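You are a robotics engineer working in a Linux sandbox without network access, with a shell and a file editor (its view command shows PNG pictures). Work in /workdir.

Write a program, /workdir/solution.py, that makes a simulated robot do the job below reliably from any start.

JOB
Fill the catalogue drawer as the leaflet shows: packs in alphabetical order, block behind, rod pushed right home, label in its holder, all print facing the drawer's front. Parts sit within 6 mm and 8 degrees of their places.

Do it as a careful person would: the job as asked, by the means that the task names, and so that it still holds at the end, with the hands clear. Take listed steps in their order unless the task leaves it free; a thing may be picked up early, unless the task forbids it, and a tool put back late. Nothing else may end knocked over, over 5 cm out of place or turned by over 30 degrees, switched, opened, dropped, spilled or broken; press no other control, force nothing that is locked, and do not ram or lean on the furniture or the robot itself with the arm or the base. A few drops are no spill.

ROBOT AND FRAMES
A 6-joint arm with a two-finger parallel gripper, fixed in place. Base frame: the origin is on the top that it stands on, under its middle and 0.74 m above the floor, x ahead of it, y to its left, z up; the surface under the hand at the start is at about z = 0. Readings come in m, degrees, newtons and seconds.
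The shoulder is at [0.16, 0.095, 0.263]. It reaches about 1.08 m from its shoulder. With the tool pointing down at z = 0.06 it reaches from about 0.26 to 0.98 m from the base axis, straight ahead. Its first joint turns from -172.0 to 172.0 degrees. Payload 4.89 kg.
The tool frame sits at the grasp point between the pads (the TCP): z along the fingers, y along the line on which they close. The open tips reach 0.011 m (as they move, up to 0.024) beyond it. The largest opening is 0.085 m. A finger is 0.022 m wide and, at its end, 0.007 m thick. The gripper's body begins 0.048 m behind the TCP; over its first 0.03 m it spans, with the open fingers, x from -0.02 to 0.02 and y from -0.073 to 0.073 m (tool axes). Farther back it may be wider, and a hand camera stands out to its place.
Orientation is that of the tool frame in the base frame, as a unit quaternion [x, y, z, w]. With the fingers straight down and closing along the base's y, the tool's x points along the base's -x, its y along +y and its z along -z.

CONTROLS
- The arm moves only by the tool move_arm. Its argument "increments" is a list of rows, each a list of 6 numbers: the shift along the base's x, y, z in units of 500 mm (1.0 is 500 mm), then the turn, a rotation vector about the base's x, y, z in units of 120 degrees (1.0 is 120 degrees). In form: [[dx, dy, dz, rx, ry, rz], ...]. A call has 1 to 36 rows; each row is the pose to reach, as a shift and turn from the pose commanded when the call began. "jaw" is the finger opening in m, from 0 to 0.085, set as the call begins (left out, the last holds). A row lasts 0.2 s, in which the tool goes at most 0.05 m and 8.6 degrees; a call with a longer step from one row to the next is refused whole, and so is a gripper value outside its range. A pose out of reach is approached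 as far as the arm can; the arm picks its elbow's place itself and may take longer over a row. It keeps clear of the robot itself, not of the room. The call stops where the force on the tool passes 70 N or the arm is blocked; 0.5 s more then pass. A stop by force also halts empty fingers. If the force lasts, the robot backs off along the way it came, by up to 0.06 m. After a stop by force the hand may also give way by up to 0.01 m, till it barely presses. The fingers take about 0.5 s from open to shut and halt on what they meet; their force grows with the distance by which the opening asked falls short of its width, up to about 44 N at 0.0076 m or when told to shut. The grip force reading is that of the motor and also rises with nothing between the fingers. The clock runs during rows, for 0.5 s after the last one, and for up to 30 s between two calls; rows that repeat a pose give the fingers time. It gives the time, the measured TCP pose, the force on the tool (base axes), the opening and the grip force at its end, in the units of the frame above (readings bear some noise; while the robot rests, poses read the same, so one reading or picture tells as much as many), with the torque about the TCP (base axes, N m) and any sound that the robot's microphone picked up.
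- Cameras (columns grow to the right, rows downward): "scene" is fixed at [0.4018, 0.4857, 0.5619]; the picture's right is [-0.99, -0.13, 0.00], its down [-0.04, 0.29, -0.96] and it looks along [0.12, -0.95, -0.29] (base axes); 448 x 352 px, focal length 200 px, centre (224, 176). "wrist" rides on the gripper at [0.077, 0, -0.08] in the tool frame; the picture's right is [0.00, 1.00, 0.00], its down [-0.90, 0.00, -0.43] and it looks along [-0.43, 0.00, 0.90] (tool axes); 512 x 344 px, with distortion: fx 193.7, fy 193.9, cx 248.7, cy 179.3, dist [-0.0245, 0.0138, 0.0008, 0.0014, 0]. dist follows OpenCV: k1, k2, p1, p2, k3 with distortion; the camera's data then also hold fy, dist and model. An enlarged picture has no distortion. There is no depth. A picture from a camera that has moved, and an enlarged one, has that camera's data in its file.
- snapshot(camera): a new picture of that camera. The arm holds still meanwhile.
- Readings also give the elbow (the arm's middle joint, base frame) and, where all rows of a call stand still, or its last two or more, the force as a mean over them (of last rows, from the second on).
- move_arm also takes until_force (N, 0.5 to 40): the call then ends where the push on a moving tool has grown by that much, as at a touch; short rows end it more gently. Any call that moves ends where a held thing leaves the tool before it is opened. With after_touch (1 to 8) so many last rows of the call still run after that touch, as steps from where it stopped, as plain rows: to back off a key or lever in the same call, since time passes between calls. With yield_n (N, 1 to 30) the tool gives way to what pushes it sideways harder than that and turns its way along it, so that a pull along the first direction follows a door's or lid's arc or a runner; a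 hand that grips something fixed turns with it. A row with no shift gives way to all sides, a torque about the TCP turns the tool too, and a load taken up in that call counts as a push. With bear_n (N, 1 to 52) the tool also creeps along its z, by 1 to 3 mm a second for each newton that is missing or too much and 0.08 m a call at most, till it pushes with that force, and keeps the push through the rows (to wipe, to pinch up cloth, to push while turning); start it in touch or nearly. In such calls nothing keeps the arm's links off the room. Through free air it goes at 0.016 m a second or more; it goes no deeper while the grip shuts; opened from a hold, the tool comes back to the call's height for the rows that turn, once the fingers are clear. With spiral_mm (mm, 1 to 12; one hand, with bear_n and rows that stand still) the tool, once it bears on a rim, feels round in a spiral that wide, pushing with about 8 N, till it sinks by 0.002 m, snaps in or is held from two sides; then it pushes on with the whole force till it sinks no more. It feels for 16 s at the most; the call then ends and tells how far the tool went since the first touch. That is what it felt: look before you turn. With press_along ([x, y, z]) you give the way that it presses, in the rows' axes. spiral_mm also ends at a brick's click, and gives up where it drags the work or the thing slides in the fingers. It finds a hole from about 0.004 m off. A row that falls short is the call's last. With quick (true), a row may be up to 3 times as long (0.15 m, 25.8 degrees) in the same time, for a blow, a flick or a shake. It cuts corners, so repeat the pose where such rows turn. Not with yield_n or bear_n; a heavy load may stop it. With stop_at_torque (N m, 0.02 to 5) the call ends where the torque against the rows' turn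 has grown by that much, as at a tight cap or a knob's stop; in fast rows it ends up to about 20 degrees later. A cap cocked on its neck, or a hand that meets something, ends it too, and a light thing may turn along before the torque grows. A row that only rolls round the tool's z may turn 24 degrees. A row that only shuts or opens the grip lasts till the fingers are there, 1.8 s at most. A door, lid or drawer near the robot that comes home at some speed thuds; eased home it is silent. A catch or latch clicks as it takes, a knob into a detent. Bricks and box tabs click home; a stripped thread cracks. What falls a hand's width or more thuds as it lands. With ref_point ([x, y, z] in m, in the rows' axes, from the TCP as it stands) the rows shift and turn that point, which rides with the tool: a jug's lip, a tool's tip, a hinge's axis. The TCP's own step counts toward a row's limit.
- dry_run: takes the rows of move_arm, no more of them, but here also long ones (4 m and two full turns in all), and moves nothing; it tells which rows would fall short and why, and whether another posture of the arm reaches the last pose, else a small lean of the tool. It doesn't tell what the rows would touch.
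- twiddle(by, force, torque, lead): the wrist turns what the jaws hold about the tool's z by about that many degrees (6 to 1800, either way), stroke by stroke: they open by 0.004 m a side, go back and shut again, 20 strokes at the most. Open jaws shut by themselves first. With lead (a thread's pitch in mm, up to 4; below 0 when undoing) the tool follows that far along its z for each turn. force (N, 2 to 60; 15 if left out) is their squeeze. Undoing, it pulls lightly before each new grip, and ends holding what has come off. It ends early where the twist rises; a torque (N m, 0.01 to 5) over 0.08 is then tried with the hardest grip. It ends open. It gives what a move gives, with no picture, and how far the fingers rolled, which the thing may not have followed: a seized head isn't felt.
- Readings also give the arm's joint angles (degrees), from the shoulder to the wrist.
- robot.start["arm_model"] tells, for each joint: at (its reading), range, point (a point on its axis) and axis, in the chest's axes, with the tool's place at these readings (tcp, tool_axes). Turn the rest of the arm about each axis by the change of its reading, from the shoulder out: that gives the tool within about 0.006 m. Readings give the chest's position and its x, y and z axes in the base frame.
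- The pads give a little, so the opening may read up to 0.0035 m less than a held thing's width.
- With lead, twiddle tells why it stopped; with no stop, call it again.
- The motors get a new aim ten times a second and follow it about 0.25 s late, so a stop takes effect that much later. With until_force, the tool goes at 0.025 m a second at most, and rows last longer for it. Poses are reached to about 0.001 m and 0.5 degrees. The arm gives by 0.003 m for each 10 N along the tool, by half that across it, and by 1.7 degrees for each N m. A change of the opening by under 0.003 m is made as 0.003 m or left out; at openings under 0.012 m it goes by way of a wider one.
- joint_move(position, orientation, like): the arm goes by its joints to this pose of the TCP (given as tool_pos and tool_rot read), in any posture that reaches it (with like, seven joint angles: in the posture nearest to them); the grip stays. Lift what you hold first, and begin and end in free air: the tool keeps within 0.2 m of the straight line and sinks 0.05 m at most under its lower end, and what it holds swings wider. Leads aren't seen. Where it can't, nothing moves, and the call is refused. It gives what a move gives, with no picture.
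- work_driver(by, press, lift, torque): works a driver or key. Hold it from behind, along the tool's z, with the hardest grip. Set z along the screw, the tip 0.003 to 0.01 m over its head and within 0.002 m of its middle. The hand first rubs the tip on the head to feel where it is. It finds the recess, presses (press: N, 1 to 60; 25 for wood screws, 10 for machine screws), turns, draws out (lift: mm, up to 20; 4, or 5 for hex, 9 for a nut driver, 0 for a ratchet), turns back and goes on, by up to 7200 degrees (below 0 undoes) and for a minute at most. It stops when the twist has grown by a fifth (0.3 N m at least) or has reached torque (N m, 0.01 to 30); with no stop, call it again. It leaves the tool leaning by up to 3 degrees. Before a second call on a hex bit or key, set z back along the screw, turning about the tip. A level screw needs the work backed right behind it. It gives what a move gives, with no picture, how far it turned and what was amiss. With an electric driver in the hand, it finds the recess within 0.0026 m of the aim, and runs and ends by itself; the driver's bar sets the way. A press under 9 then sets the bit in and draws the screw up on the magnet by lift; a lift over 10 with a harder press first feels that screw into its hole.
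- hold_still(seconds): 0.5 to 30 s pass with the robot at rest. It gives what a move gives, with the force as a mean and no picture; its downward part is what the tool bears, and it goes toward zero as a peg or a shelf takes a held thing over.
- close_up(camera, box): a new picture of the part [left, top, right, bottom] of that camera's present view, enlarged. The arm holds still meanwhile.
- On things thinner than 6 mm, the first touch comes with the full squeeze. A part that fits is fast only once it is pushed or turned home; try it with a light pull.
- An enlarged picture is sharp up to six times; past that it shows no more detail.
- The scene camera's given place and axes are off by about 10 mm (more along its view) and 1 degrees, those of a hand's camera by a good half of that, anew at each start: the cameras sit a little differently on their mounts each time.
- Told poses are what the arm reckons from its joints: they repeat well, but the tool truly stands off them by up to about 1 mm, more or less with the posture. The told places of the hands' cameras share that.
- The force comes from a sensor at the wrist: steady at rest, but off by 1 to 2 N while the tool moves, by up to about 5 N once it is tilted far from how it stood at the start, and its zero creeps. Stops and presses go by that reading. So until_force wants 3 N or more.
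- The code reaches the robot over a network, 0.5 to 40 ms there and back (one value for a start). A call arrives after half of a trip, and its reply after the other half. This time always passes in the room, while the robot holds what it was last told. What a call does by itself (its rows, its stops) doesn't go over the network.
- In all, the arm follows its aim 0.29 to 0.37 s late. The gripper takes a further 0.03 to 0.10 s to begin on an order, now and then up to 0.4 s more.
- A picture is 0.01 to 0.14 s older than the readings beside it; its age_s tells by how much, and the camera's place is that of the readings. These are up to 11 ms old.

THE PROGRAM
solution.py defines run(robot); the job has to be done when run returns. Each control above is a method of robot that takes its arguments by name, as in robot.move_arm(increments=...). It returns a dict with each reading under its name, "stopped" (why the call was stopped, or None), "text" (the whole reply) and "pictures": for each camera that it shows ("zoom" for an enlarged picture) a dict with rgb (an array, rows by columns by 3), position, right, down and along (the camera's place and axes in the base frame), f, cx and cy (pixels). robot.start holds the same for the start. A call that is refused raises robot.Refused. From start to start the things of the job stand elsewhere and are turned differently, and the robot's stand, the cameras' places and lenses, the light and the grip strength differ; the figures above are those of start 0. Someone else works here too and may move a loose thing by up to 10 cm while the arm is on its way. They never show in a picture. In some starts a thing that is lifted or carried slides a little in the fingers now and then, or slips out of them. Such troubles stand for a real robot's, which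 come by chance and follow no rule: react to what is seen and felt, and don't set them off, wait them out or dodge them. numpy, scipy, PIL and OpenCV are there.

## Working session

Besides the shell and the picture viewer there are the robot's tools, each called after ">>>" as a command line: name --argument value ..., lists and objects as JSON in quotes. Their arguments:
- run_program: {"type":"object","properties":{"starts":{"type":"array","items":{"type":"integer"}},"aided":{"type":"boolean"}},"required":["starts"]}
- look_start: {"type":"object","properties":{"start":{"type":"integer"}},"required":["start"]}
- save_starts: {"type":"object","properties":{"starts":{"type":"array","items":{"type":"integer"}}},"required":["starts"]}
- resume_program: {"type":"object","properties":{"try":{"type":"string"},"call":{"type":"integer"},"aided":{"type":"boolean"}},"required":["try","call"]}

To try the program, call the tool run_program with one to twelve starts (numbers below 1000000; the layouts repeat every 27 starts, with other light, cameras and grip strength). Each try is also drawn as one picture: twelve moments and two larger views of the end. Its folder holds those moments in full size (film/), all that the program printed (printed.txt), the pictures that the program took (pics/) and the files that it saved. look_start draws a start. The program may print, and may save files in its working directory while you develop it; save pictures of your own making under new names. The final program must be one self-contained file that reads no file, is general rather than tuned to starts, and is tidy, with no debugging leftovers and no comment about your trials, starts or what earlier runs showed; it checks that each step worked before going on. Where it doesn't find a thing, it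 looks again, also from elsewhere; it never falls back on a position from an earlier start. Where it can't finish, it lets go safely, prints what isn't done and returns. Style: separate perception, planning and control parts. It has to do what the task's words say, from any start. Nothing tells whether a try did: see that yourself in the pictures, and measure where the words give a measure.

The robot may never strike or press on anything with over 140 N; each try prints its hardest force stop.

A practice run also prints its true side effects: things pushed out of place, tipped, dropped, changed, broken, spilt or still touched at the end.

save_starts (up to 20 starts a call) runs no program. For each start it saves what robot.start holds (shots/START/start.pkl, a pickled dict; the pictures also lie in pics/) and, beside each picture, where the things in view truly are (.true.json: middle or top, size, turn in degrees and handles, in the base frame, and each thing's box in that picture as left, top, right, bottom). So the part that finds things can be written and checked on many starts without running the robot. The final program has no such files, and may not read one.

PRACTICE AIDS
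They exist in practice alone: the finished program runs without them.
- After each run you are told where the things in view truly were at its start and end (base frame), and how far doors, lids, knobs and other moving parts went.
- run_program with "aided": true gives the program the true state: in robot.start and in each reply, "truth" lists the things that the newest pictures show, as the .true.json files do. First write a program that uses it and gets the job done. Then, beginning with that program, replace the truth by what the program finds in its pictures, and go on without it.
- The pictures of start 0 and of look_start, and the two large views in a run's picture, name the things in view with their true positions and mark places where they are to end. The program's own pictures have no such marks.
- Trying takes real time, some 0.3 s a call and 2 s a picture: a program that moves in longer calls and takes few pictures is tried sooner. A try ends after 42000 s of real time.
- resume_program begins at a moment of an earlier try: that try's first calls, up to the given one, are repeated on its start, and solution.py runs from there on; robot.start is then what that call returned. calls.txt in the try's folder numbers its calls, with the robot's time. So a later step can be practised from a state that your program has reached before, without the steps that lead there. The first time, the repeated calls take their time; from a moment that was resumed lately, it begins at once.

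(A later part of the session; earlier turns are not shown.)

```bash
cd /workdir && cat src/c_vision.py
```

```text
# ============================================================================
# Perception
# ============================================================================

# Mean and spread of log brightness, log red/green and log blue/green, against the table's.
MATERIALS = {
    "table": ((-0.10, 0.00, 0.00), (0.30, 0.025, 0.04)),
    "grey": ((-0.40, -0.12, 0.22), (0.70, 0.035, 0.05)),
    "red": ((-0.55, 0.62, 0.06), (0.35, 0.14, 0.06)),
    "yellow": ((-0.15, 0.05, -0.68), (0.40, 0.04, 0.17)),
    "green": ((-0.35, -0.55, -0.23), (0.25, 0.12, 0.06)),
    "blue": ((-0.85, -0.37, 0.54), (0.40, 0.10, 0.11)),
    "purple": ((-0.38, 0.23, 0.66), (0.35, 0.07, 0.14)),
    "cards": ((0.27, -0.07, 0.06), (0.22, 0.02, 0.03)),
    "paper": ((0.28, -0.09, 0.13), (0.22, 0.025, 0.04)),
    "walnut": ((-0.95, 0.16, 0.03), (0.30, 0.08, 0.06)),
    "brass": ((-0.65, 0.18, -0.60), (0.55, 0.10, 0.25)),
    "front": ((-0.45, 0.25, -0.27), (0.22, 0.04, 0.07)),
    "oak": ((-0.12, 0.09, -0.10), (0.28, 0.03, 0.04)),
    "brown": ((-0.87, 0.18, -0.12), (0.33, 0.045, 0.075)),
}
MATERIAL_INDEX = {name: index for index, name in enumerate(MATERIALS)}
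DIRECTIONS = 12


def hidden(points, eye, solids):
    """Which of the points lie behind one of the boxes, seen from the eye."""
    covered = np.zeros(len(points), bool)
    for pose, boxes in solids:
        back = inverse(pose)
        origin = apply(back, eye)
        rate = 1 / (apply(back, points) - origin + 1e-12)[:, None, :]
        near, far = (boxes[:, 0] + 1e-4 - origin) * rate, (boxes[:, 1] - 1e-4 - origin) * rate
        enter, leave = np.minimum(near, far).max(2), np.maximum(near, far).min(2)
        covered |= (np.maximum(enter, 0) < np.minimum(leave, 1)).any(1)
    return covered


class Lens:
    """The hand camera: its place on the tool, the true offset from that place, its colour cast."""

    def __init__(self, picture, tool):
        self.f, self.centre = picture["f"], np.array([picture["cx"], picture["cy"]])
        self.size = np.array(picture["rgb"].shape[1::-1])
        self.mounts = [inverse(tool) @ self.told_pose(picture)]
        self.offset = np.eye(4)
        self.table_tone = np.zeros(3)

    @staticmethod
    def told_pose(picture):
        axes = np.array([picture["right"], picture["down"], picture["along"]]).T
        return frame(Rotation.from_matrix(axes).as_matrix(), picture["position"])

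    @property
    def mount(self):
        return from_twist(np.mean([to_twist(mount) for mount in self.mounts[-12:]], axis=0)) @ self.offset

    def window(self, tool, points, border=0.012):
        """The part of the camera's view that holds these points, as a box for a close-up."""
        local = apply(inverse(tool @ self.mount), points)
        depth = np.maximum(local[:, 2:], 0.02)
        pixels = local[:, :2] / depth * self.f + self.centre
        low = np.clip((pixels - border * self.f / depth).min(0), 0, self.size)
        high = np.clip((pixels + border * self.f / depth).max(0), 0, self.size)
        half = self.size / 2 * np.clip(((high - low) / self.size).max(), 0.25, 1)
        middle = np.clip((low + high) / 2, half, self.size - half)
        return [int(round(value)) for value in np.r_[middle - half, middle + half]]

    def learn_table(self, shots):
        """The table is the commonest warm colour in view."""
        tones = np.vstack([shot.tone[::4, ::4].reshape(-1, 3) for shot in shots])
        tones = tones[tones[:, 0] > np.percentile(tones[:, 0], 35)]
        warmth = tones[:, 1] - tones[:, 2]
        self.table_tone = np.median(tones[warmth > np.mean(np.percentile(warmth, [4, 90]))], axis=0)


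class Shot:
    """One picture of the hand camera, free of distortion, with the hand's state at that time."""

    def __init__(self, picture, lens, tool, gap):
        self.lens, self.told, self.tool = lens, lens.told_pose(picture), tool
        self.hand = hand_shape(gap)
        self.f, self.centre = picture["f"], np.array([picture["cx"], picture["cy"]]) - 0.5
        rgb = np.asarray(picture["rgb"], np.float32)
        self.size = np.array(rgb.shape[1::-1])
        if picture.get("dist") is not None:
            given = np.array([[self.f, 0, self.centre[0]], [0, picture["fy"], self.centre[1]], [0, 0, 1]])
            square = given.copy()
            square[1, 1] = self.f
            maps = cv2.initUndistortRectifyMap(given, np.array(picture["dist"], float), None, square,
                                               tuple(self.size.tolist()), cv2.CV_32FC1)
            rgb = cv2.remap(rgb, *maps, cv2.INTER_CUBIC, borderMode=cv2.BORDER_REPLICATE).clip(0)
        self.rgb = cv2.GaussianBlur(rgb, (0, 0), 0.6)
        self.tone = self.tone_of(self.rgb)
        self._distances = self._beliefs = None

    @staticmethod
    def tone_of(rgb):
        red, green, blue = np.moveaxis(np.log(rgb + 8), -1, 0)
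        return np.stack([(red + green + blue) / 3, red - green, blue - green], axis=-1)

    @property
    def eye(self):
        return self.told @ self.lens.offset

    def project(self, points):
        local = apply(inverse(self.eye), points)
        return local[..., :2] / np.maximum(local[..., 2:], 1e-3) * self.f + self.centre

    def shows(self, points, solids=()):
        pixels = self.project(points)
        inside = np.all((pixels > 3) & (pixels < self.size - 4), axis=1)
        inside[inside] = ~hidden(points[inside], self.eye[:3, 3], [*solids, (self.tool, self.hand.solids)])
        return inside

    def mask(self, solids):
        """1 where the picture shows neither the hand nor one of the boxes."""
        free = np.ones(self.size[::-1], np.float32)
        for pose, boxes in [*solids, (self.tool, self.hand.solids)]:
            for box in boxes:
                corners = apply(pose, list(itertools.product(*box.T)))
                corners[:, 2] = corners[:, 2].clip(0)
                if apply(inverse(self.eye), corners)[:, 2].min() > 0.01:
                    cv2.fillConvexPoly(free, cv2.convexHull(np.int32(self.project(corners).round())), 0)
        return cv2.erode(free, np.ones((3, 3)))

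    @property
    def distances(self):
        """For each edge direction, how many pixels away the nearest such edge is."""
        if self._distances is None:
            tone = cv2.GaussianBlur(self.tone, (0, 0), 0.7) * np.float32([1, 1.6, 1.3])
            across, down = cv2.Scharr(tone, -1, 1, 0) / 32, cv2.Scharr(tone, -1, 0, 1) / 32
            xx, yy, xy = (across ** 2).sum(2), (down ** 2).sum(2), (across * down).sum(2)
            angle = 0.5 * np.arctan2(cv2.blur(2 * xy, (3, 3)), cv2.blur(xx - yy, (3, 3)))
            strength = np.sqrt(xx + yy)
            grain = cv2.medianBlur(np.clip(strength * 4000, 0, 255).astype(np.uint8), 31) / 4000
            strength = np.minimum(1000 * strength / np.clip(2 * grain, 0.012, 0.035), 30000)
            edges = cv2.Canny((strength * np.cos(angle)).astype(np.int16), (strength * np.sin(angle)).astype(np.int16),
                              1000, 1900, L2gradient=True) > 0
            turns = np.arange(DIRECTIONS) * np.pi / DIRECTIONS
            self._distances = np.array([
                cv2.distanceTransform(np.uint8(~(edges & (np.abs(np.sin(angle - a)) < 0.3))), cv2.DIST_L2, 3)
                for a in turns]).clip(0, 1000)
        return self._distances

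    @property
    def beliefs(self):
        """For each material, how well each pixel's colour agrees with it, from 0 to 1."""
        if self._beliefs is None:
            tone = self.tone - self.lens.table_tone.astype(np.float32)
            odds = np.array([(1 + (((tone - np.float32(mean)) / np.float32(spread)) ** 2).sum(2) / 6) ** -4.5
                             / np.float32(np.prod(spread)) for mean, spread in MATERIALS.values()])
            self._beliefs = np.sqrt(odds / odds.max(0))
        return self._beliefs


class Aspect:
    """What one shot can show of a shape near a given pose."""

    def __init__(self, shot, shape, pose, solids, most=None):
        self.shot = shot
        eye = apply(inverse(pose), shot.eye[:3, 3])
        outward = unit(np.cross(shape.tangents, shape.points - eye))
        points = shape.points + outward * shape.radii[:, None]
        solids = [*solids, (pose, shape.solids)]
        chosen = np.arange(len(points))[::1 + len(points) // (3 * most) if most else 1]
        chosen = chosen[shot.shows(apply(pose, points[chosen]), solids)]
        self.points, self.tangents, self.glossy = points[chosen], shape.tangents[chosen], shape.glossy[chosen]
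        self.weights = np.linalg.norm(np.cross(self.tangents, unit(self.points - eye)), axis=1)
        seen = shot.shows(apply(pose, shape.spots), solids)
        if shape.is_sheet and abs(unit(eye - shape.middle)[1]) < 0.15:
            seen &= shape.spots[:, 1] == 0
        self.spots = shape.spots[seen]
        self.materials = np.array([MATERIAL_INDEX[name] for name in shape.materials], int)[seen]
        self.scale = shot.f / np.linalg.norm(eye - shape.middle)

    def _pixels(self, views, points):
        local = views[:, :3, :3] @ points.T + views[:, :3, 3:]
        return local[:, :2] / np.maximum(local[:, 2:], 1e-3) * self.shot.f + self.shot.centre[:, None]

    def _cells(self, pixels):
        cells = np.clip(pixels + 0.5, 0, self.shot.size[:, None] - 1).astype(int)
        return cells[:, 1], cells[:, 0]

    def tally(self, poses, tolerance):
        """For each pose: the sums of agreement with the picture's edges and with its colours."""
        views = inverse(self.shot.eye) @ poses
        pixels = self._pixels(views, self.points)
        run = self._pixels(views, self.points + MM * self.tangents) - pixels
        direction = np.rint(np.arctan2(run[:, 0], -run[:, 1]) / np.pi * DIRECTIONS).astype(int) % DIRECTIONS
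        distance = self.shot.distances[(direction, *self._cells(pixels))]
        edges = np.maximum(0, 1 - distance / (2 + tolerance * self.scale)) @ self.weights
        colours = self.shot.beliefs[(self.materials, *self._cells(self._pixels(views, self.spots)))].sum(1)
        return np.array([edges, colours])

    def measure(self, pose, reach):
        """For each outline point: the way in pixels to the nearest edge, its weight, its rate per twist."""
        view = inverse(self.shot.eye) @ pose
        local = apply(view, self.points)
        pixels = self._pixels(view[None], self.points)[0].T
        along = unit(self._pixels(view[None], self.points + 0.1 * MM * self.tangents)[0].T - pixels)
        normal = along[:, ::-1] * (1, -1)
        steps = np.arange(-np.ceil(reach) - 1.5, np.ceil(reach) + 1.6, 0.5)
        grid = (pixels[:, None, None] + normal[:, None, None] * steps[:, None, None]
                + along[:, None, None] * np.linspace(-2.4, 2.4, 5)[:, None]).reshape(len(pixels), -1, 2)
        strip = cv2.remap(self.shot.rgb, grid.astype(np.float32), None, cv2.INTER_CUBIC, borderMode=cv2.BORDER_REPLICATE)
        strip = strip.reshape(len(pixels), len(steps), -1, 3).mean(2).clip(0)
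        plain = np.linalg.norm(strip[:, 2:] - strip[:, :-2], axis=2) / (strip.mean((1, 2))[:, None] + 40)
        tone = Shot.tone_of(strip)
        tinted = np.linalg.norm((tone[:, 2:] - tone[:, :-2])[..., 1:], axis=2)
        slope = np.where(self.glossy[:, None], tinted, plain)
        before, here, after = slope[:, :-2], slope[:, 1:-1], slope[:, 2:]
        offsets = steps[2:-2] + np.clip(0.25 * (after - before) / (2 * here - before - after + 1e-9), -0.25, 0.25)
        firmness = here ** 2 / (here ** 2 + 0.04 ** 2 + (0.25 * slope.max(1, keepdims=True)) ** 2)
        merit = ((here >= before) & (here > after)) * firmness * np.exp(-1.5 * (offsets / reach) ** 2)
        rows, best = np.arange(len(pixels)), merit.argmax(1)
        pull = np.c_[normal, -(normal * local[:, :2]).sum(1) / local[:, 2]] * (self.shot.f / local[:, 2:])
        pull = pull @ view[:3, :3]
        return offsets[rows, best], merit[rows, best] * self.weights, np.c_[pull, np.cross(self.points, pull)]


def agreement(aspects, poses, tolerance):
    """From 0 to 1, how well the shape at each pose explains the shots."""
    edges, colours = sum(aspect.tally(poses, tolerance) for aspect in aspects)
    edges = edges / (sum(aspect.weights.sum() for aspect in aspects) + 4)
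    spots = sum(len(aspect.spots) for aspect in aspects)
    return edges * (0.25 + 0.75 * (colours + 0.5) / (spots + 1))


def likeness(shots, shape, pose, solids=(), tolerance=0):
    return agreement([Aspect(shot, shape, pose, solids) for shot in shots], pose[None], tolerance)[0]


def search(shots, shape, seeds, spans, solids=(), keep=3, steps=5, finest=0):
    """Coarse-to-fine search near each (pose, pivot) seed.

    spans tell how far the pose may be off, as a twist about the pivot, a frame on the shape.
    Returns the best (agreement, pose, pivot) of the most promising seeds, best first.
    """
    spans = np.array(spans, float)
    lever = np.r_[1, 1, 1, [shape.radius] * 3]
    first = max((spans * lever).max() / steps, 0.4 * MM)
    counts = np.ceil(spans * lever / first - 1e-9).astype(int)
    grid = np.array(list(itertools.product(*[range(-n, n + 1) for n in counts]))) * spans / np.maximum(counts, 1)
    around = np.array(list(itertools.product(*[(-1, 0, 1) if n else (0,) for n in counts]))) / lever

    def rank(aspects, pose, pivot, twists, tolerance):
        moves = np.tile(np.eye(4), (len(twists), 1, 1))
        moves[:, :3, :3], moves[:, :3, 3] = Rotation.from_rotvec(twists[:, 3:]).as_matrix(), twists[:, :3]
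        poses = pose @ pivot @ moves @ inverse(pivot)
        scores = agreement(aspects, poses, tolerance)
        order = np.argsort(-scores)[:3 * steps]
        return scores[order[0]], poses[order[0]], twists[order]

    def aspects_at(pose, most):
        return [Aspect(shot, shape, pose, solids, most) for shot in shots]

    rough = [(*rank(aspects_at(pose, 70), pose, pivot, grid, first), pose, pivot) for pose, pivot in seeds]
    found = []
    for _, best, twists, pose, pivot in sorted(rough, key=lambda entry: -entry[0])[:keep]:
        aspects, step = aspects_at(best, 200), first
        while step > max(finest, 0.8 / max(aspect.scale for aspect in aspects)):
            step /= 2
            twists = np.unique((twists[:, None] + around * step).reshape(-1, 6).round(7), axis=0)
            _, best, twists = rank(aspects, pose, pivot, twists, step)
        found.append((likeness(shots, shape, best, solids), best, pivot))
    return sorted(found, key=lambda entry: -entry[0])


def evidence(shot, shape, pose, solids, reach):
    """Normal equations for a twist of the pose that lays the outline on the shot's edges."""
    aspect = Aspect(shot, shape, pose, solids)
    if not len(aspect.points):
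        return np.zeros((6, 6)), np.zeros(6)
    offsets, weights, rates = aspect.measure(pose, reach)
    weighted = rates.T * weights / 0.6 ** 2
    return weighted @ rates, weighted @ offsets


def refine(shots, shape, pose, pivot, spreads, solids=()):
    """The pose to a fraction of a pixel; spreads bound each part of a twist about the pivot."""
    carry = adjoint(pivot) * np.array(spreads)
    total = np.zeros(6)
    for reach in (3.0, 2.5, 2.0, 1.5, 1.5, 1.2, 1.2):
        parts = [evidence(shot, shape, pose, solids, reach) for shot in shots]
        matrix, vector = sum(part[0] for part in parts), sum(part[1] for part in parts)
        step = np.linalg.solve(carry.T @ matrix @ carry + np.eye(6), carry.T @ vector - total)
        total += step
        pose = pose @ pivot @ from_twist(step * spreads) @ inverse(pivot)
    return pose


def fit_in_hand(shots, shape, in_hand, slide):
    """How the shape sits in the tool frame: as thought, unless a slide between the pads explains the shots better."""
    tool, pivot, fits = shots[0].tool, inverse(in_hand) @ shift(z=0.018), []
    for spans, steps, bonus in (([0.003, 0.001, 0.0012, 0, 0.015, 0.008], 4, 0.04),
                                ([0.002, 0.001, slide[1] / 2, slide[3], 0, 0], 6, 0),
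                                ([slide[0], 0.001, slide[1], 0, slide[2], 0.008], 12, 0)):
        pose = search(shots, shape, [(tool @ in_hand, pivot)], spans, steps=steps)[0][1]
        pose = refine(shots, shape, pose, pivot, [0.002, 0.0005, 0.001, 0.005, 0.01, 0.005])
        fits.append((likeness(shots, shape, pose) + bonus, pose))
    score, pose = max(fits, key=lambda fit: fit[0])
    return score, inverse(tool) @ pose


def on_table(way, angle):
    return np.array([way, way, 0, 0, 0, np.radians(angle)])


def calibrate_on_fingers(shot):
    """Shifts the camera on its mount till the pads are seen where they are."""
    lens = shot.lens
    seen = search([shot], shot.hand, [(shot.tool, np.eye(4))], [0.022, 0.016, 0.026, 0, 0, 0])[0][1]
    seen = refine([shot], shot.hand, seen, np.eye(4), [0.01] * 3 + [0.005] * 3)
    lens.offset = inverse(shot.told) @ shot.tool @ inverse(seen) @ shot.eye


def calibrate_on_thing(fingers, shots, shape, pose, solids):
    """Sets the camera's offset so that a thing is seen at one place on the table from all sides.

    Returns that pose, or None if the shots do not agree on one.
    """
    lens, links, pivot = fingers.lens, [], frame(position=shape.middle)

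    def link(shot, figure, seen, screens, play):
        middle = frame(position=figure.middle)
        seen = refine([shot], figure, seen, middle, [0.004] * 3 + [0.015] * 3, screens)
        weight = evidence(shot, figure, seen, screens, 1.2)[0]
        slack = adjoint(middle) * np.repeat(play, 3)
        links.append((shot, inverse(shot.eye) @ seen, np.linalg.solve(np.eye(6) + weight @ slack @ slack.T, weight)))
        return likeness([shot], figure, seen, screens)

    link(fingers, fingers.hand, fingers.tool, (), (0.2 * MM, 0.01))
    for shot in shots:
        seen = search([shot], shape, [(pose, pivot)], [0.012, 0.012, 0.004, 0, 0, 0.04], solids)[0][1]
        if link(shot, shape, seen, solids, (0.4 * MM, 0.002)) < 0.25:
            return None
    spreads = np.array([0.01] * 3 + [0.012] * 3 + [0.1, 0.1, 0.0005, 0.001, 0.001, 1])
    offset, total = lens.offset, np.r_[to_twist(lens.offset), np.zeros(6)]
    for softness in (1e6, 1e3, 100, 30, 30, 30):
        matrix, vector = np.diag(spreads ** -2), -total / spreads ** 2
        for shot, view, weight in links:
            rate = np.c_[-adjoint(inverse(view)), np.eye(6) * (shot is not fingers)]
            error = to_twist(inverse(shot.tool if shot is fingers else pose) @ shot.told @ offset @ view)
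            weight = weight / (1 + error @ weight @ error / softness)
            matrix, vector = matrix + rate.T @ weight @ rate, vector + rate.T @ weight @ error
        step = np.linalg.solve(matrix, vector)
        offset, pose, total = offset @ from_twist(step[:6]), pose @ from_twist(step[6:]), total + step
    misses = [apply(shot.told @ offset @ view - pose, shape.middle)[:2] for shot, view, _ in links[1:]]
    log('calibration', tw(offset), np.linalg.norm(misses, axis=1) * 1000)  #DEV
    if np.linalg.norm(misses, axis=1).max() > 2.5 * MM:
        return None
    lens.offset = offset
    return pose


def colour_votes(shots, thing, height, screens):
    """Places at this height, how strongly the shots show the thing's colours there, and how well they see them."""
    cell, corner, cells = 0.01, np.array([-0.3, -1.15]), (150, 230)
    plane = np.array([[cell, 0, corner[0]], [0, cell, corner[1]], [0, 0, height], [0, 0, 1]])
    places = np.dstack([*np.meshgrid(*map(np.arange, cells)), np.ones(cells[::-1])]) @ plane[:3].T
    votes = voters = 0
    for shot in shots:
        free = shot.mask(screens)
        layers = np.dstack([free] + [free * shot.beliefs[MATERIAL_INDEX[mark]] ** 2 for mark in thing.marks])
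        camera = np.array([[shot.f, 0, shot.centre[0]], [0, shot.f, shot.centre[1]], [0, 0, 1]])
        layers = cv2.warpPerspective(cv2.blur(layers, (5, 5)), camera @ inverse(shot.eye)[:3] @ plane, cells,
                                     flags=cv2.WARP_INVERSE_MAP | cv2.INTER_LINEAR)
        layers = cv2.GaussianBlur(layers, (0, 0), (0.01 + thing.shape.radius / 6) / cell)
        local = apply(inverse(shot.eye), places)
        say = layers[..., 0] * (local[..., 2] > 0) * (0.55 / np.linalg.norm(local, axis=2)) ** 3
        votes += say * np.prod(layers[..., 1:] / (layers[..., :1] + 0.05), axis=2).clip(0) ** (0.5 / len(thing.marks))
        voters += say
    return places, votes, voters


def colour_peaks(shots, thing, world, height, screens, count):
    """The likeliest places of the thing by its colours; those near where it was lost count for more."""
    places, votes, voters = colour_votes(shots, thing, height, screens)
    score = votes / (voters + 0.3) * world.in_work_area(places)
    if thing.lost_at is not None:
        score /= 1 + np.linalg.norm(places - thing.lost_at, axis=2) / 0.15
    peaks = []
    for _ in range(count):
        peaks.append(places.reshape(-1, 3)[score.argmax()])
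        score[np.linalg.norm(places - peaks[-1], axis=2) < 0.03 + 0.4 * thing.shape.radius] = -1
    return peaks


def colour_centre(shots, thing, world, near):
    """The point in space, not far from this one, where all the shots show the thing's colours."""
    layers = [colour_votes(shots, thing, height, ())[:2] for height in np.arange(0, 0.125, 0.01)]
    places, votes = map(np.array, zip(*layers))
    votes *= world.in_work_area(places) & (np.linalg.norm((places - near)[..., :2], axis=-1) < 0.06)
    return places.reshape(-1, 3)[votes.argmax()]


def best_shots(shots, place, solids, count=3):
    """The nearest shots that have this place in view."""
    near = place + 0.03 * np.vstack([np.eye(3), -np.eye(3)[:2]])
    showing = [shot for shot in shots if shot.shows(near, solids).sum() >= 2]
    return sorted(showing, key=lambda shot: np.linalg.norm(shot.eye[:3, 3] - place))[:count]


def level_pivot(shape, pose):
    """A frame on the shape, at its middle, whose z points up when the shape has this pose."""
    return inverse(pose) @ shift(*apply(pose, shape.middle)) @ turn("z", bearing(pose[:3, 0]))


def search_round(shots, shape, place, stances, solids):
    """Searches all headings of a shape that rests near this place."""
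    seeds = []
    for stance, heading in itertools.product(stances, range(0, 360, 30)):
        pose = shift(*place[:2]) @ turn("z", heading) @ shift(*-apply(stance, shape.middle)[:2]) @ stance
        seeds.append((pose, level_pivot(shape, pose)))
    return search(shots, shape, seeds, on_table(0.012 + 0.4 * shape.radius, 15), solids, keep=3 + len(stances))


def search_askew(shots, shape, place, slants, solids):
    """The best poses of a shape whose middle is near this place, at any of these slants and any heading."""
    seeds, way = [], 0.012 + 0.35 * shape.radius
    for slant, heading in itertools.product(slants, range(0, 360, 30)):
        pose = turn("z", heading) @ slant @ frame(position=-shape.middle)
        pose = shift(*place[:2], max(place[2], way / 2 - apply(pose, shape.points)[:, 2].min())) @ pose
        seeds.append((pose, level_pivot(shape, pose)))
    found = search(shots, shape, seeds, [way, way, way / 2, 0, 0, 0.26], solids, keep=30, steps=3, finest=way / 8)
    return fit_freely(shots, shape, fit_freely(shots, shape, [pose for _, pose, _ in found], solids), solids)


def fit_freely(shots, shape, poses, solids):
    """The best fits near these poses when the shape may lean and rise."""
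    rolls = bool(shape.corners[-1, 2] > 0.01)
    spans = np.array([0.008, 0.008, 0.008, 0.16 * rolls, 0.16, 0.16])
    seeds = [(pose, frame(position=shape.middle)) for pose in poses]
    found = search(shots, shape, seeds, spans, solids, keep=8, steps=2)
    return [refine(shots, shape, pose, pivot, spans / 4 + 1e-5, solids) for _, pose, pivot in found[:4]]


def find(shots, thing, world, stances, count=5):
    """Likely poses of a thing that may rest anywhere on the table, the likeliest first."""
    found, (shape, solids) = [], world.figure(thing)
    for peak in colour_peaks(shots, thing, world, apply(stances[0], shape.middle)[2], solids, count):
        showing = best_shots(shots, peak, solids)
        found += search_round(showing, shape, peak, stances, solids) if showing else []
    poses = []
    for _, pose, _ in sorted(found, key=lambda entry: -entry[0]):
        if world.is_plausible(thing, pose) and all(
                np.linalg.norm(apply(pose - other, thing.shape.middle)) > 0.04 for other in poses):
            poses.append(pose)
    return poses


def stripe_shows(shot, pose):
    """Whether the label shows the red stripe of its printed side where this pose has it."""
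    if unit(apply(inverse(pose), shot.eye[:3, 3]))[1] > -0.12:
        return False
    grid = np.array([[(x, -1, z) for x in range(-24, 25, 3)] for z in np.arange(24, 33, 0.5)]) * MM
    redness = cv2.remap(shot.tone[..., 1], np.float32(shot.project(apply(pose, grid))), None, cv2.INTER_LINEAR)
    return np.median(redness.max(0)) - shot.lens.table_tone[1] > 0.35
```

```bash
cd /workdir && cat src/d_plan.py
```

```text
# ============================================================================
# Planning
# ============================================================================

CRUISE = 0.115  # height at which the hand and its load pass over everything loose
OPEN = 0.085


class Kinematics:
    """Closed-form kinematics of the arm, elbow up; sizes are taken from its model."""

    def __init__(self, start):
        model = start["arm_model"]
        point = np.array(model["point"]) + start["chest position"]
        tcp = np.array(model["tcp"]) + start["chest position"]
        side = np.array(model["axis"][1])
        in_plane = np.eye(3) - np.outer(side, side)
        self.shoulder = point[0]
        self.upper = np.linalg.norm(in_plane @ (point[3] - point[1]))
        self.fore = np.linalg.norm(in_plane @ (point[4] - point[3]))
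        self.offset = side @ (point[5] - point[0])
        self.wrist = abs((tcp - point[5]) @ model["axis"][5])
        self.hand = abs((tcp - point[5]) @ model["axis"][6])
        limits = np.delete(np.array(model["range"]), 2, axis=0)
        self.low = np.maximum(limits[:, 0] + 2.0, [-180, -180, 14, -180, 20, -180])
        self.high = np.minimum(limits[:, 1] - 2.0, [120, 180, 180, 280, 160, 180])

    def joints(self, pose, strict=True):
        """Joint angles that give this tool pose; if there are none, None (strict) or the nearest."""
        centre = pose[:3, 3] - self.hand * pose[:3, 2] - self.shoulder
        radius = max(np.hypot(centre[0], centre[1]), self.offset)
        swing = bearing(centre) - np.degrees(np.arcsin(self.offset / radius))
        m = (turn("z", -swing) @ pose @ DOWN)[:3, :3]
        pitch = np.arctan2(m[0, 2], m[2, 2])
        out = np.sqrt(radius ** 2 - self.offset ** 2) - self.wrist * np.cos(pitch)
        high = centre[2] + self.wrist * np.sin(pitch)
        cosine = (out ** 2 + high ** 2 - self.upper ** 2 - self.fore ** 2) / (2 * self.upper * self.fore)
        if strict and (cosine >= 1 or radius < self.offset + 0.04):
            return None
        cosine = np.clip(cosine, -1, 1)
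        elbow = np.arccos(cosine)
        lift = np.arctan2(out, high) - np.arctan2(self.fore * np.sin(elbow), self.upper + self.fore * cosine)
        angles = np.degrees([0, lift, elbow, lift + elbow - pitch, np.pi / 2 + np.arcsin(np.clip(m[1, 2], -1, 1)),
                             -np.arctan2(m[1, 0], m[1, 1])])
        angles[0] = swing
        return angles if not strict or np.all((angles >= self.low) & (angles <= self.high)) else None

    def chain(self, angles):
        """The tool pose, and the places of the elbow and the three wrist joints."""
        swing, lift, elbow, bend, tilt, roll = angles
        at_elbow = frame(position=self.shoulder) @ turn("z", swing) @ turn("y", lift) @ shift(z=self.upper)
        first = at_elbow @ turn("y", elbow) @ shift(z=self.fore) @ turn("y", -bend)
        second = first @ shift(y=self.offset)
        third = second @ shift(x=self.wrist)
        tool = third @ turn("x", 90 - tilt) @ turn("z", -roll) @ DOWN @ shift(z=self.hand)
        return tool, np.array([link[:3, 3] for link in (at_elbow, first, second, third)])

    def pose(self, angles):
        return self.chain(angles)[0]


@functools.lru_cache(64)
def hand_balls(gap):
    """Balls (x, y, z, radius) in the tool frame that outline the gripper and its camera."""
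    half, tip = gap / 2 / MM, tip_reach(gap) / MM
    finger = [(11, out, up) for out in (0, 7) for up in (0, 9, 18, 28)]
    finger += [(7, 14.5, up) for up in (8, 18, 30)] + [(19.5, 3, 38), (19.5, 18, 40), (19.5, 33, 48), (19.5, 10, 55)]
    balls = [(x, side * (half + out), tip - up, 0) for wide, out, up in finger
             for x in (-wide, 0, wide) for side in (-1, 1)]
    balls += [(0, y, -68, 23) for y in (-52, -26, 0, 26, 52)] + [(0, y, -95, 25) for y in (-48, 48)]
    balls += [(-38, 0, -88, 23), (83, 0, -92, 20), (55, 0, -112, 22)]
    return np.array(balls + [(0, 0, z, 46) for z in (-115, -150, -190)]) * MM


def lowest(pose, balls):
    return (apply(pose, balls[:, :3])[:, 2] - balls[:, 3]).min()


class Room:
    """The free space for the arm, at one finger opening and perhaps with a thing in the hand."""

    def __init__(self, world, kinematics, gap, held=None, in_hand=None, ignore=()):
        self.kinematics, self.balls = kinematics, hand_balls(gap)
        self.fingers = len(self.balls)
        if held is not None:
            load = np.c_[apply(in_hand, held.shape.points), np.abs(held.shape.radii)]
            self.balls = np.vstack([self.balls, load[::1 + len(load) // 110]])
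        self.distances = Boxes(world.solids(held, *ignore) + world.bounds()).distances

    def lowest(self, pose):
        return lowest(pose, self.balls)

    def clearance(self, pose):
        """The least gap of hand, load and arm at this tool pose; below zero if it cannot be taken."""
        angles = self.kinematics.joints(pose)
        if angles is None:
            return -1.0
        elbow, first, second, third = self.kinematics.chain(angles)[1]
        links = np.vstack([np.linspace(elbow, first, 7), second, third])
        hand, radii = apply(pose, self.balls[:, :3]), self.balls[:, 3]
        upper_arm = np.linspace(self.kinematics.shoulder, elbow, 8) + second - first
        to_self = np.linalg.norm(hand[:, None] - upper_arm, axis=2).min(1) - radii - 0.08
        return min((self.distances(hand) - radii).min(), to_self.min(),
                   self.distances(np.vstack([links, upper_arm[4:]])).min() - 0.078,
                   (hand[:, 2] - radii)[:self.fingers].min(), links[:, 2].min() - 0.09)

    def along(self, *poses):
        """The least clearance on straight lines through these poses."""
        least = min(self.clearance(pose) for pose in poses)
        for first, second in zip(poses, poses[1:]):
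            for share in np.linspace(0, 1, 2 + int(apart(first, second)[0] / 0.012))[1:-1]:
                if least < 0:
                    return least
                least = min(least, self.clearance(blend(first, second, share)))
        return least

    def way_out(self, pose, margin=MM, height=CRUISE):
        """Poses that lead from this one up to cruising height, or None."""
        if self.clearance(pose) < margin:
            return None
        rise = max(height + 0.006 - self.lowest(pose), 0.02)
        outward = unit((pose[:3, 3] - self.kinematics.shoulder) * (1, 1, 0))
        backward = -pose[:3, 2] * (1, 1, 0)
        asides = (rise * backward, 0 * outward, -0.08 * outward, 0.08 * outward)
        options = [(lead, rise * UP + aside) for lead in (0.015 * UP, -0.025 * pose[:3, 2]) for aside in asides]
        options += [(0.015 * UP, 0.025 * UP + 0.7 * aside, rise * UP + aside)
                    for aside in (0.08 * outward, 0.15 * outward, 0.15 * backward)]
        for offsets in options:
            way = [frame(position=offset) @ pose for offset in offsets]
            if self.clearance(way[-1]) > 0.008 and self.along(pose, *way) >= margin:
                return way
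        return None

    def route(self, start, goal):
        """Poses of a free way between two poses at cruising height, or None."""
        ends = [self.kinematics.joints(start, strict=False), self.kinematics.joints(goal)]
        if ends[1] is None:
            return None
        slack = [(pose, min(self.clearance(pose), self.lowest(pose) - CRUISE + 0.02) - 3 * MM) for pose in (start, goal)]

        def free(pose):
            margin = min(0.015, *(gap + 0.1 * apart(pose, end)[0] for end, gap in slack))
            return min(self.clearance(pose), self.lowest(pose) - CRUISE + 0.02) > margin

        def leg(first, second):
            poses = [self.kinematics.pose(angles) for angles in
                     np.linspace(first, second, 3 + int(np.abs((second - first) * (1, 1, 1, 0.5, 0.5, 0.3)).max() / 1.5))]
            return poses if all(free(pose) for pose in poses[::5] + poses) else None

        def detours():
            yield []
            for height in (0.04, 0.1, 0.2):
                yield [self.kinematics.joints(shift(z=height) @ self.kinematics.pose(np.mean(ends, axis=0)))]
                yield [self.kinematics.joints(shift(z=height) @ pose) for pose in (start, goal)]
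            tucked = [np.array([np.clip(end[0], -70, 90), 5, 88, 93, 90, end[5]]) for end in ends]
            yield tucked
            generator = np.random.default_rng(0)
            for _ in range(150):
                yield [end + (high - end) * generator.uniform(-0.2, 1.2, 6) + generator.normal(0, 6, 6)
                       for end, high in zip(ends, tucked)]

        for vias in detours():
            if all(via is not None for via in vias):
                stops = [ends[0], *vias, ends[1]]
                legs = list(itertools.takewhile(bool, map(leg, stops, stops[1:])))
                if len(legs) == len(vias) + 1:
                    return [pose for poses in legs for pose in poses[1:]]
        return None


class Grip:
    """A way to hold a thing: the tool's pose on it, and the width between the pads.

    The fingers come down tilted about their closing line and rolled about the thing's length.
    A thing with a foot (y, z from the seat) rocks on it into line with rolled pads as they shut.
    For a thin thing, the fingertips feel their way down to what it lies on.
    """

    def __init__(self, seat, width, depth, tilt=0, roll=0, spare=0.016, cost=0.0, foot=None, thin=False):
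        edge, below = foot or (0, 0)
        sway = below * np.sin(np.radians(abs(roll)))
        level = seat @ turn("y", tilt) @ DOWN @ shift(z=depth + 0.7 * sway - tip_reach(width))
        self.approach = about(seat @ shift(0, -np.sign(roll) * edge, -below), turn("x", roll)) @ level
        self.hold = level if foot else self.approach
        self.width, self.roll, self.thin = width, roll, thin
        self.opening = min(width + spare + 2 * sway, OPEN)
        self.cost = cost + abs(tilt) / 15 + abs(roll) / (3 if foot else 15) + (spare < 0.012)

    def in_hand(self, tool, pose):
        """How a thing sits in the tool frame once the pads, shut on it at these poses, have centred it."""
        return from_twist(to_twist(inverse(tool) @ pose @ self.approach) * (1, 0, 1, 0, 1, 0)) @ inverse(self.hold)

    def suits(self, pose):
        """Whether the fingers point well down, and the hand clears the table, when the thing has this pose."""
        tool = pose @ self.approach
        return tool[2, 2] < -0.48 and lowest(tool, hand_balls(self.opening)) > MM


def sides(x, z, headings=(0, 180)):
    """Seats for a grip at a point of a thing, with the camera on either side."""
    return [shift(x, 0, z) @ turn("z", heading) for heading in headings]


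def pack_grips():
    """From above; the shallow ones reach into a narrow gap."""
    return [Grip(seat, PACK_THICKNESS, (depth - abs(tilt) / 10) * MM, tilt, roll, spare, 12 - depth, (0.012, PACK_HEIGHT))
            for seat in sides(0, PACK_HEIGHT) for tilt in (0, 10, -10, 20, -20, 30, -30)
            for roll in (0, 6, -6, 12, -12, 18, -18) for depth, spare in ((12, 0.018), (12, 0.008), (7, 0.005))]


def block_grips():
    return [Grip(seat, width, 15 * MM, tilt, roll, cost=cost, foot=(0.012, BLOCK_HEIGHT))
            for headings, width, cost, rolls in (((0, 180), 18 * MM, 0, (0, 8, -8)), ((90, 270), 32 * MM, 1, [0]))
            for seat in sides(0, BLOCK_HEIGHT, headings) for tilt in (0, 12, -12, 24, -24) for roll in rolls]


def follower_grips():
    """Deep on the block's handle, to move it along the drawer."""
    return [Grip(seat, 18 * MM, (18 - abs(tilt) / 5) * MM, tilt, spare=0.012)
            for seat in sides(0, BLOCK_HEIGHT) for tilt in (0, 12, -12, 24, -24)]


def label_grips():
    return [Grip(seat, 2 * MM, (10 - abs(tilt) / 10) * MM, tilt, roll, foot=(0, LABEL_HEIGHT))
            for seat in sides(0, LABEL_HEIGHT) for tilt in (0, 10, -10, 20, -20, 30, -30) for roll in (0, 4, -4, 8, -8)]


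def rod_grips():
    """For threading: near the middle, with the camera over the point."""
    return [Grip(*sides(x, 0, [180]), 5 * MM, 3.3 * MM + deeper - abs(tilt) * 0.2 * MM, tilt, roll, cost=-200 * deeper)
            for x, tilt in ((0, 0), (-0.008, 10)) for roll in (0, 12, -12, 24, -24) for deeper in (0, 4 * MM)]


def knob_grips():
    """The hand leans back, so that the camera clears the drawer."""
    return [Grip(*sides(-0.09, 0, [heading]), 16 * MM, 2 * MM, tilt)
            for heading, tilt in ((180, 15), (180, 25), (0, 0), (0, -10), (0, -20))]


def drawer_grips():
    """On the front's top, beside the label and across from the first tab."""
    return [Grip(shift(y=INNER_FRONT / 2) @ seat, INNER_FRONT, (11 - abs(tilt) / 5) * MM, tilt, spare=0.012)
            for seat in sides(0.05, FRONT_HEIGHT) for tilt in (0, 15, -15)]


def edge_grips(width, slants):
    """For a lying label: across this width of it, with the fingers' lowest corners down on the table."""
    return [Grip(shift(z=LABEL_HEIGHT / 2) @ turn("x", face) @ seat @ shift(x=-4 * MM * np.sign(tilt)), width,
                 (0.6 - 11 * np.sin(np.radians(abs(tilt)))) / np.cos(np.radians(tilt)) * MM, tilt, thin=True)
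            for face in (90, -90) for seat in sides(0, 0, (90, 270) if width == LABEL_WIDTH else (0, 180))
            for tilt in slants]


def lying_label_grips():
    """Those at a slant from its printed side and top, which can stand it up in its holder."""
    return [grip for grip in edge_grips(LABEL_WIDTH, (35, -35, 44, -44, 52, -52)) if grip.hold[1, 2] > 0 > grip.hold[2, 2]]


def shifting_grips(world, thing):
    """Grips for carrying a thing that lies awkwardly. One at a slant can also turn it by a quarter."""
    slants = (0, 20, -20, 35, -35, 45, -45, 58, -58)
    if thing is world.label:
        return edge_grips(LABEL_WIDTH, (*slants, 52, -52)) + edge_grips(LABEL_HEIGHT, slants[:5]) + [
            Grip(half @ seat, 2 * MM, 8 * MM, tilt) for half in (np.eye(4), half_turns(LABEL_HEIGHT)[0])
            for seat in sides(0, LABEL_HEIGHT) for tilt in slants[:3]]
    if thing is world.rod:
        return [Grip(seat, 5 * MM, depth * MM - 11 * MM * np.tan(np.radians(abs(tilt))), tilt, roll, spare,
                     cost=20 * abs(x + 0.03) - depth / 2)
                for x in (-0.06, -0.03, 0, 0.03) for seat in sides(x, 0) for depth in (3, 5, 7) for tilt in slants
                for roll, spare in ((0, 0.016), (10, 0.007), (-10, 0.007), (24, 0.016), (-24, 0.016))
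                ] + [Grip(seat, 16 * MM, 4 * MM, tilt) for seat in sides(-0.088, 0) for tilt in slants[:3]]
    (_, (half, _, height)), tab = thing.shape.solids[:2]
    grips, middle = [], shift(z=height / 2)
    for angle, aside, seat in itertools.product(range(0, 360, 15), (0, -0.03, 0.03), sides(0, 0)):
        ray = turn("y", angle) @ shift(x=aside)
        inside = (np.abs(apply(ray, np.outer(np.arange(75) * MM, UP))) < (half, 1, height / 2)).all(1)
        if inside.sum() > 20:
            reach = np.flatnonzero(inside)[-1] * MM
            grips += [Grip(middle @ ray @ shift(z=reach) @ seat, PACK_THICKNESS, depth, 0, roll, spare, 20 * abs(aside))
                      for depth, spare, roll in ((0.02, 0.016, 0), (0.01, 0.006, 0), (0.009, 0.016, 18), (0.009, 0.016, -18))]
    for x, face, seat, tilt in itertools.product((0, -0.02, 0.02, -0.04, 0.04), (90, -90), sides(0, 0), slants):
        grip = Grip(shift(x) @ middle @ turn("x", face) @ seat, height, MM, tilt, cost=20 * abs(x))
        hangs_down = apply(inverse(grip.hold), thing.shape.corners)[:, 2].min() > -0.04
        if hangs_down and abs(grip.hold[0, 3] - tab[:, 0].mean()) > 0.031:
            grips.append(grip)
    if thing is world.block:
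        grips += [Grip(seat, width, MM, tilt, cost=-abs(tilt) / 15 + abs(abs(tilt) - 45) / 30)
                  for headings, width in (((0, 180), 18 * MM), ((90, 270), 32 * MM))
                  for seat in sides(0, 0.08, headings) for tilt in (*slants, 75, -75, 90, -90, 110, -110)]
    return grips


def stages(world, thing):
    """Ways to set a thing down, the handiest first. The label is turned face up by letting it topple."""
    if thing is world.label:
        toppling = shift(z=2 * MM) @ turn("x", -14)
        return (FACE_UP,), (toppling, toppling @ half_turns(LABEL_HEIGHT)[1]), (FACE_DOWN,)
    return (thing.stances[-1:],) if thing is world.rod else (thing.stances, ON_END, FLAT)


def slot(rank):
    """Where the pack of this rank, or after them the block, stands in the drawer."""
    return shift(0, INNER_FRONT + (12.8 + 24.8 * rank) * MM, FLOOR)


def rod_at(inserted, droop=0):
    """The rod in the drawer's frame, with this length of it past the front's face; its knob may hang down."""
    hole = shift(0, INNER_FRONT / 2, HOLE_HEIGHT) @ turn("x", droop)
    return hole @ shift(y=inserted - ROD_HALF - INNER_FRONT / 2) @ turn("z", 90)


ROD_STARTED, ROD_THREADED, ROD_HOME = 47 * MM, 152 * MM, 2 * ROD_HALF - KNOB_LENGTH
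DROOP = 3.5  # of a rod that is only started in its hole
LABEL_PLACE = shift(0, HOLDER_MIDDLE, HOLDER_SEAT)


def pack_course(rank):
    """A pack goes in leaning back on its heel, which leaves room for the finger before it."""
    leaning, room = slot(rank) @ about(shift(y=PACK_THICKNESS / 2), turn("x", -12)), (24 if rank < 4 else 13) * MM
    return [shift(0, back, up) @ leaning for back, up in ((room + 0.003, CRUISE), (room, 0.003), (0, 0.003), (0, 0.001))]


def block_course():
    """The block comes down over the back wall, which is lower than the packs, and then moves up to them."""
    return [shift(0, back, up) @ slot(5) for back, up in ((0.014, CRUISE), (0.014, 0.06), (0.0008, 0.057), (0.0008, 0.001))]


def rod_course():
    """The rod is first held over the drawer, from where the camera sees both."""
    return [shift(z=up) @ rod_at(inserted) for inserted, up in
            ((0.1, CRUISE + 0.02), (-0.035, CRUISE), (-0.035, 0), (-0.005, 0), (ROD_STARTED, 0))]


def knob_course():
    return [rod_at(ROD_STARTED - 8 * MM, DROOP), rod_at(ROD_STARTED), rod_at(ROD_THREADED)]


def label_course():
    return [shift(z=up) @ LABEL_PLACE for up in (0.058, 0.04, 0.0125)]


def press_courses():
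    """Tool poses that press the label down with the shut fingertips."""
    return [[shift(0, -0.006, HOLDER_SEAT + LABEL_HEIGHT + up) @ turn("z", heading) @ DOWN @ shift(z=-tip_reach(0))
             for up in (0.035, 0.0005)] for heading in (0, 180, 90, 270)]


def push_courses():
    """Tool poses that push the knob with the shut fingertips' edge; the hand leans back to pass under the pull."""
    edges = [turn("x", 25) @ shift(y=-11 * MM) @ turn("z", heading) @ DOWN @ shift(z=-tip_reach(0)) for heading in (-90, 90)]
    return [[shift(0, inserted - 2 * ROD_HALF, HOLE_HEIGHT - 0.5 * MM) @ edge
             for inserted in (ROD_THREADED - 0.012, ROD_HOME + 4 * MM)] for edge in edges]


def trials(across, other, weight):
    """Pairs of offsets (given in mm) at which to feel for an opening, the likeliest first."""
    return np.array(sorted(itertools.product(across, other), key=lambda pair: np.hypot(weight * pair[0], pair[1]))) * MM


class Planner:
    """Chooses views, grips and places that the arm can take."""

    def __init__(self, world, kinematics):
        self.world, self.kinematics = world, kinematics
        self.failed_grasps = []

    def room(self, gap, held=None, in_hand=None, ignore=()):
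        return Room(self.world, self.kinematics, gap, held, in_hand, ignore)

    def travel(self, start, goal):
        """A measure of how far the joints turn."""
        first, second = self.kinematics.joints(start, strict=False), self.kinematics.joints(goal)
        return np.inf if second is None else np.abs(second - first) @ (1, 1, 1, 1, 1, 0.5) / 200

    def lookout(self, heading):
        """A high pose from which the camera overlooks the table in this direction."""
        return (shift(*self.kinematics.shoulder[:2]) @ turn("z", heading) @ shift(0.46, 0, 0.46)
                @ turn("y", -9) @ turn("z", -90) @ DOWN @ turn("y", 8))

    def views(self, room, start, mount, target, screens, wanted=UP, distance=0.27, heading=None):
        """Tool poses from which the camera sees the target, those nearest to the wanted side first."""
        options = []
        ways = [unit(wanted), UP] + [(turn("z", round_) @ turn("y", lean))[:3, 2]
                                     for lean in (15, 30, 45) for round_ in range(0, 360, 30)]
        for way, extra in itertools.product(ways, (0, 0.06, 0.14)):
            eye = target + way * (distance + extra)
            screened = hidden(target[None], eye, screens)[0]
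            tipped = from_twist(np.r_[eye, unit(np.cross(UP, way)) * np.arccos(min(way[2], 1))])
            for spin in range(0, 360, 30):
                pose = tipped @ turn("z", spin) @ DOWN @ turn("y", 8) @ frame(position=-mount[:3, 3])
                cost = 6 * np.linalg.norm(way - ways[0]) + 10 * extra + 20 * screened
                cost += self.travel(start, pose) + (0 if heading is None else abs(wrap(spin - heading)) / 30)
                options.append((cost, pose))
        return (pose for _, pose in sorted(options, key=lambda option: option[0])
                if room.lowest(pose) > CRUISE and room.clearance(pose) > 0.02)

    def pick(self, thing, pose, grip):
        """The ways (empty, loaded) out from this grip on the thing at this pose, or None."""
        tool = pose @ grip.approach
        failures = sum(np.all(np.less(apart(tool, failed), (0.015, 20))) for failed in self.failed_grasps)
        if self.kinematics.joints(tool) is None or failures > 1:
            return None
        now, thing.pose = thing.pose, pose
        room, thing.pose = self.room(grip.opening), now
        empty = room.way_out(tool, height=max(CRUISE, apply(pose, thing.shape.corners)[:, 2].max() + 0.02))
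        if empty is None:
            return None
        raised = shift(z=0.012) @ tool
        loaded = self.room(grip.width, thing, inverse(grip.hold)).way_out(raised, -2 * MM)
        return loaded and (empty, [raised, *loaded])

    def delivers(self, thing, grip, course):
        """Whether the thing, held so, can follow its course in the drawer's frame."""
        world = self.world
        poses = [world.drawer.pose @ step @ grip.hold for step in course]
        room = self.room(grip.width, thing, inverse(grip.hold), world.with_(world.drawer))
        return (room.along(*poses) > 0.004 and
                self.room(grip.width, ignore=[thing]).clearance(poses[-1]) > -2 * MM)

    def choose_grip(self, start, thing, pose, grips, serves):
        """The handiest grip that can be taken at this pose and that serves the purpose, or None."""
        for grip in sorted(grips, key=lambda grip: grip.cost + self.travel(start, pose @ grip.approach)):
            if self.pick(thing, pose, grip) and serves(grip):
                return grip
        return None

    def push(self, thing, courses):
        """Tool poses for the first of these courses that the shut fingers can take, from cruising height on, or None."""
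        room = self.room(0, ignore=[thing])
        for course in courses:
            poses = [self.world.drawer.pose @ step for step in course]
            way = room.along(*poses) > -2 * MM and room.way_out(poses[0])
            if way:
                return way[::-1] + poses
        return None

    def can_deliver(self, thing, grips, course):
        return any(self.delivers(thing, grip, course) for grip in plainest(grips, 12) if not grip.roll)

    def detour(self, thing, serving):
        """Grips and a spot that bring the thing a step nearer to being taken with a serving grip, or None."""
        grips, onward = shifting_grips(self.world, thing), serving
        takeable = functools.cache(lambda grip: self.pick(thing, thing.pose, grip))

        def steepest(choice, *poses):
            steep = [grip for grip in choice if all(grip.suits(pose) for pose in poses)]
            return sorted(steep, key=lambda grip: grip.cost + 8 * max((pose @ grip.hold)[2, 2] for pose in poses))

        for stances in stages(self.world, thing):
            for stance in stances:
                usable = list(itertools.islice(filter(takeable, steepest(grips, thing.pose, stance)), 6))
                next_grips = steepest(onward, stance)[:6]
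                for spot in itertools.islice(self.spots(thing, [stance], 0.035), 2500 if usable else 0):
                    fitting = [grip for grip in usable if self.pick(thing, spot, grip)]
                    if fitting and any(self.pick(thing, spot, grip) for grip in next_grips):
                        return fitting, spot
            onward = [grip for grip in grips if any((pose @ grip.hold)[2, 2] < -0.7 for pose in thing.stances + stances)]
        return None

    def drag(self, thing):
        """The shut fingers' way down onto a hemmed-in thing, and the shift that gives it more room; or None."""
        room, outline = self.room(0, ignore=[thing]), apply(shift(z=4 * MM) @ thing.pose, thing.shape.points[::3])

        def crowding(offset):
            gaps = np.array([room.distances(outline + offset * share) for share in np.linspace(0.1, 1, 10)])
            return np.exp(-gaps[-1] / 0.02).mean() + 100 * np.mean(gaps < -MM)

        offset = min(((self.world.drawer.pose @ turn("z", heading))[:3, 0] * length
                      for heading in range(0, 360, 15) for length in (0.012, 0.024, 0.036)), key=crowding)
        spots = apply(thing.pose, thing.shape.spots)
        for spot in sorted(spots, key=lambda spot: 0.2 * np.linalg.norm(spot - thing.middle) - spot[2])[:12]:
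            for heading in (0, 90, 180, 270):
                tool = frame(self.world.drawer.pose[:3, :3], spot) @ turn("z", heading) @ DOWN @ shift(z=-tip_reach(0))
                way = room.along(tool, frame(position=offset) @ tool) > 0 and room.way_out(tool, 0)
                if way:
                    return [*way[::-1], shift(z=-5 * MM) @ tool], offset
        return None

    def can_thread(self):
        rod = self.world.rod
        return (self.can_deliver(rod, knob_grips(), knob_course()) and
                self.can_deliver(rod, rod_grips(), rod_course()) and bool(self.push(rod, push_courses())))

    def slide(self, spot):
        """A grip and the drawer's poses for sliding it over the table to this spot, or None."""
        drawer, group = self.world.drawer, self.world.with_(self.world.drawer)
        middle = frame(position=drawer.shape.middle)
        poses = [blend(drawer.pose @ middle, spot @ middle, share) @ inverse(middle) for share in np.linspace(0, 1, 16)]
        for grip in sorted(drawer_grips(), key=lambda grip: grip.cost):
            tools = [pose @ grip.hold for pose in poses]
            if self.room(grip.width, drawer, inverse(grip.hold), group).along(*tools) > 4 * MM:
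                rolls = [self.kinematics.joints(tool)[5] for tool in tools]
                if np.abs(np.diff(rolls)).max() < 90:
                    return grip, poses
        return None

    def handy_spot(self, is_handy):
        """The nearest spot to which the drawer can be slid and where this test holds."""
        drawer, now = self.world.drawer, self.world.drawer.pose
        for spot in self.spots(drawer, drawer.stances, 0.05):
            self.world.put(drawer, spot)
            handy = is_handy()
            self.world.put(drawer, now)
            if handy and self.slide(spot):
                return spot
        raise Setback("there is no room to work at the drawer", drawer)

    def spots(self, thing, stances, margin):
        """Free poses on the table for the thing, the least move first; all lie where things have been seen."""
        others = self.room(0, ignore=self.world.with_(thing) if thing is self.world.drawer else [thing])
        centred = [shift(*-apply(stance, thing.shape.middle)[:2]) @ stance for stance in stances]
        outline = thing.shape.points[::1 + len(thing.shape.points) // 120]
        middle, facing = thing.middle[:2], bearing(thing.pose[:3, 0])
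        steps = itertools.product(np.arange(-12, 13) * 0.03, np.arange(-12, 13) * 0.03, range(-180, 180, 15))
        for x, y, angle in sorted(steps, key=lambda step: np.hypot(*step[:2]) + abs(step[2]) / 1000):
            place = middle + (x, y)
            for stance in centred if self.world.in_work_area(np.r_[place, 0], 0.02) else ():
                spot = shift(*place) @ turn("z", facing + angle) @ stance
                if others.distances(apply(spot, outline)).min() > margin:
                    yield spot


def plainest(grips, count=4):
    return sorted(grips, key=lambda grip: grip.cost)[:count]
```

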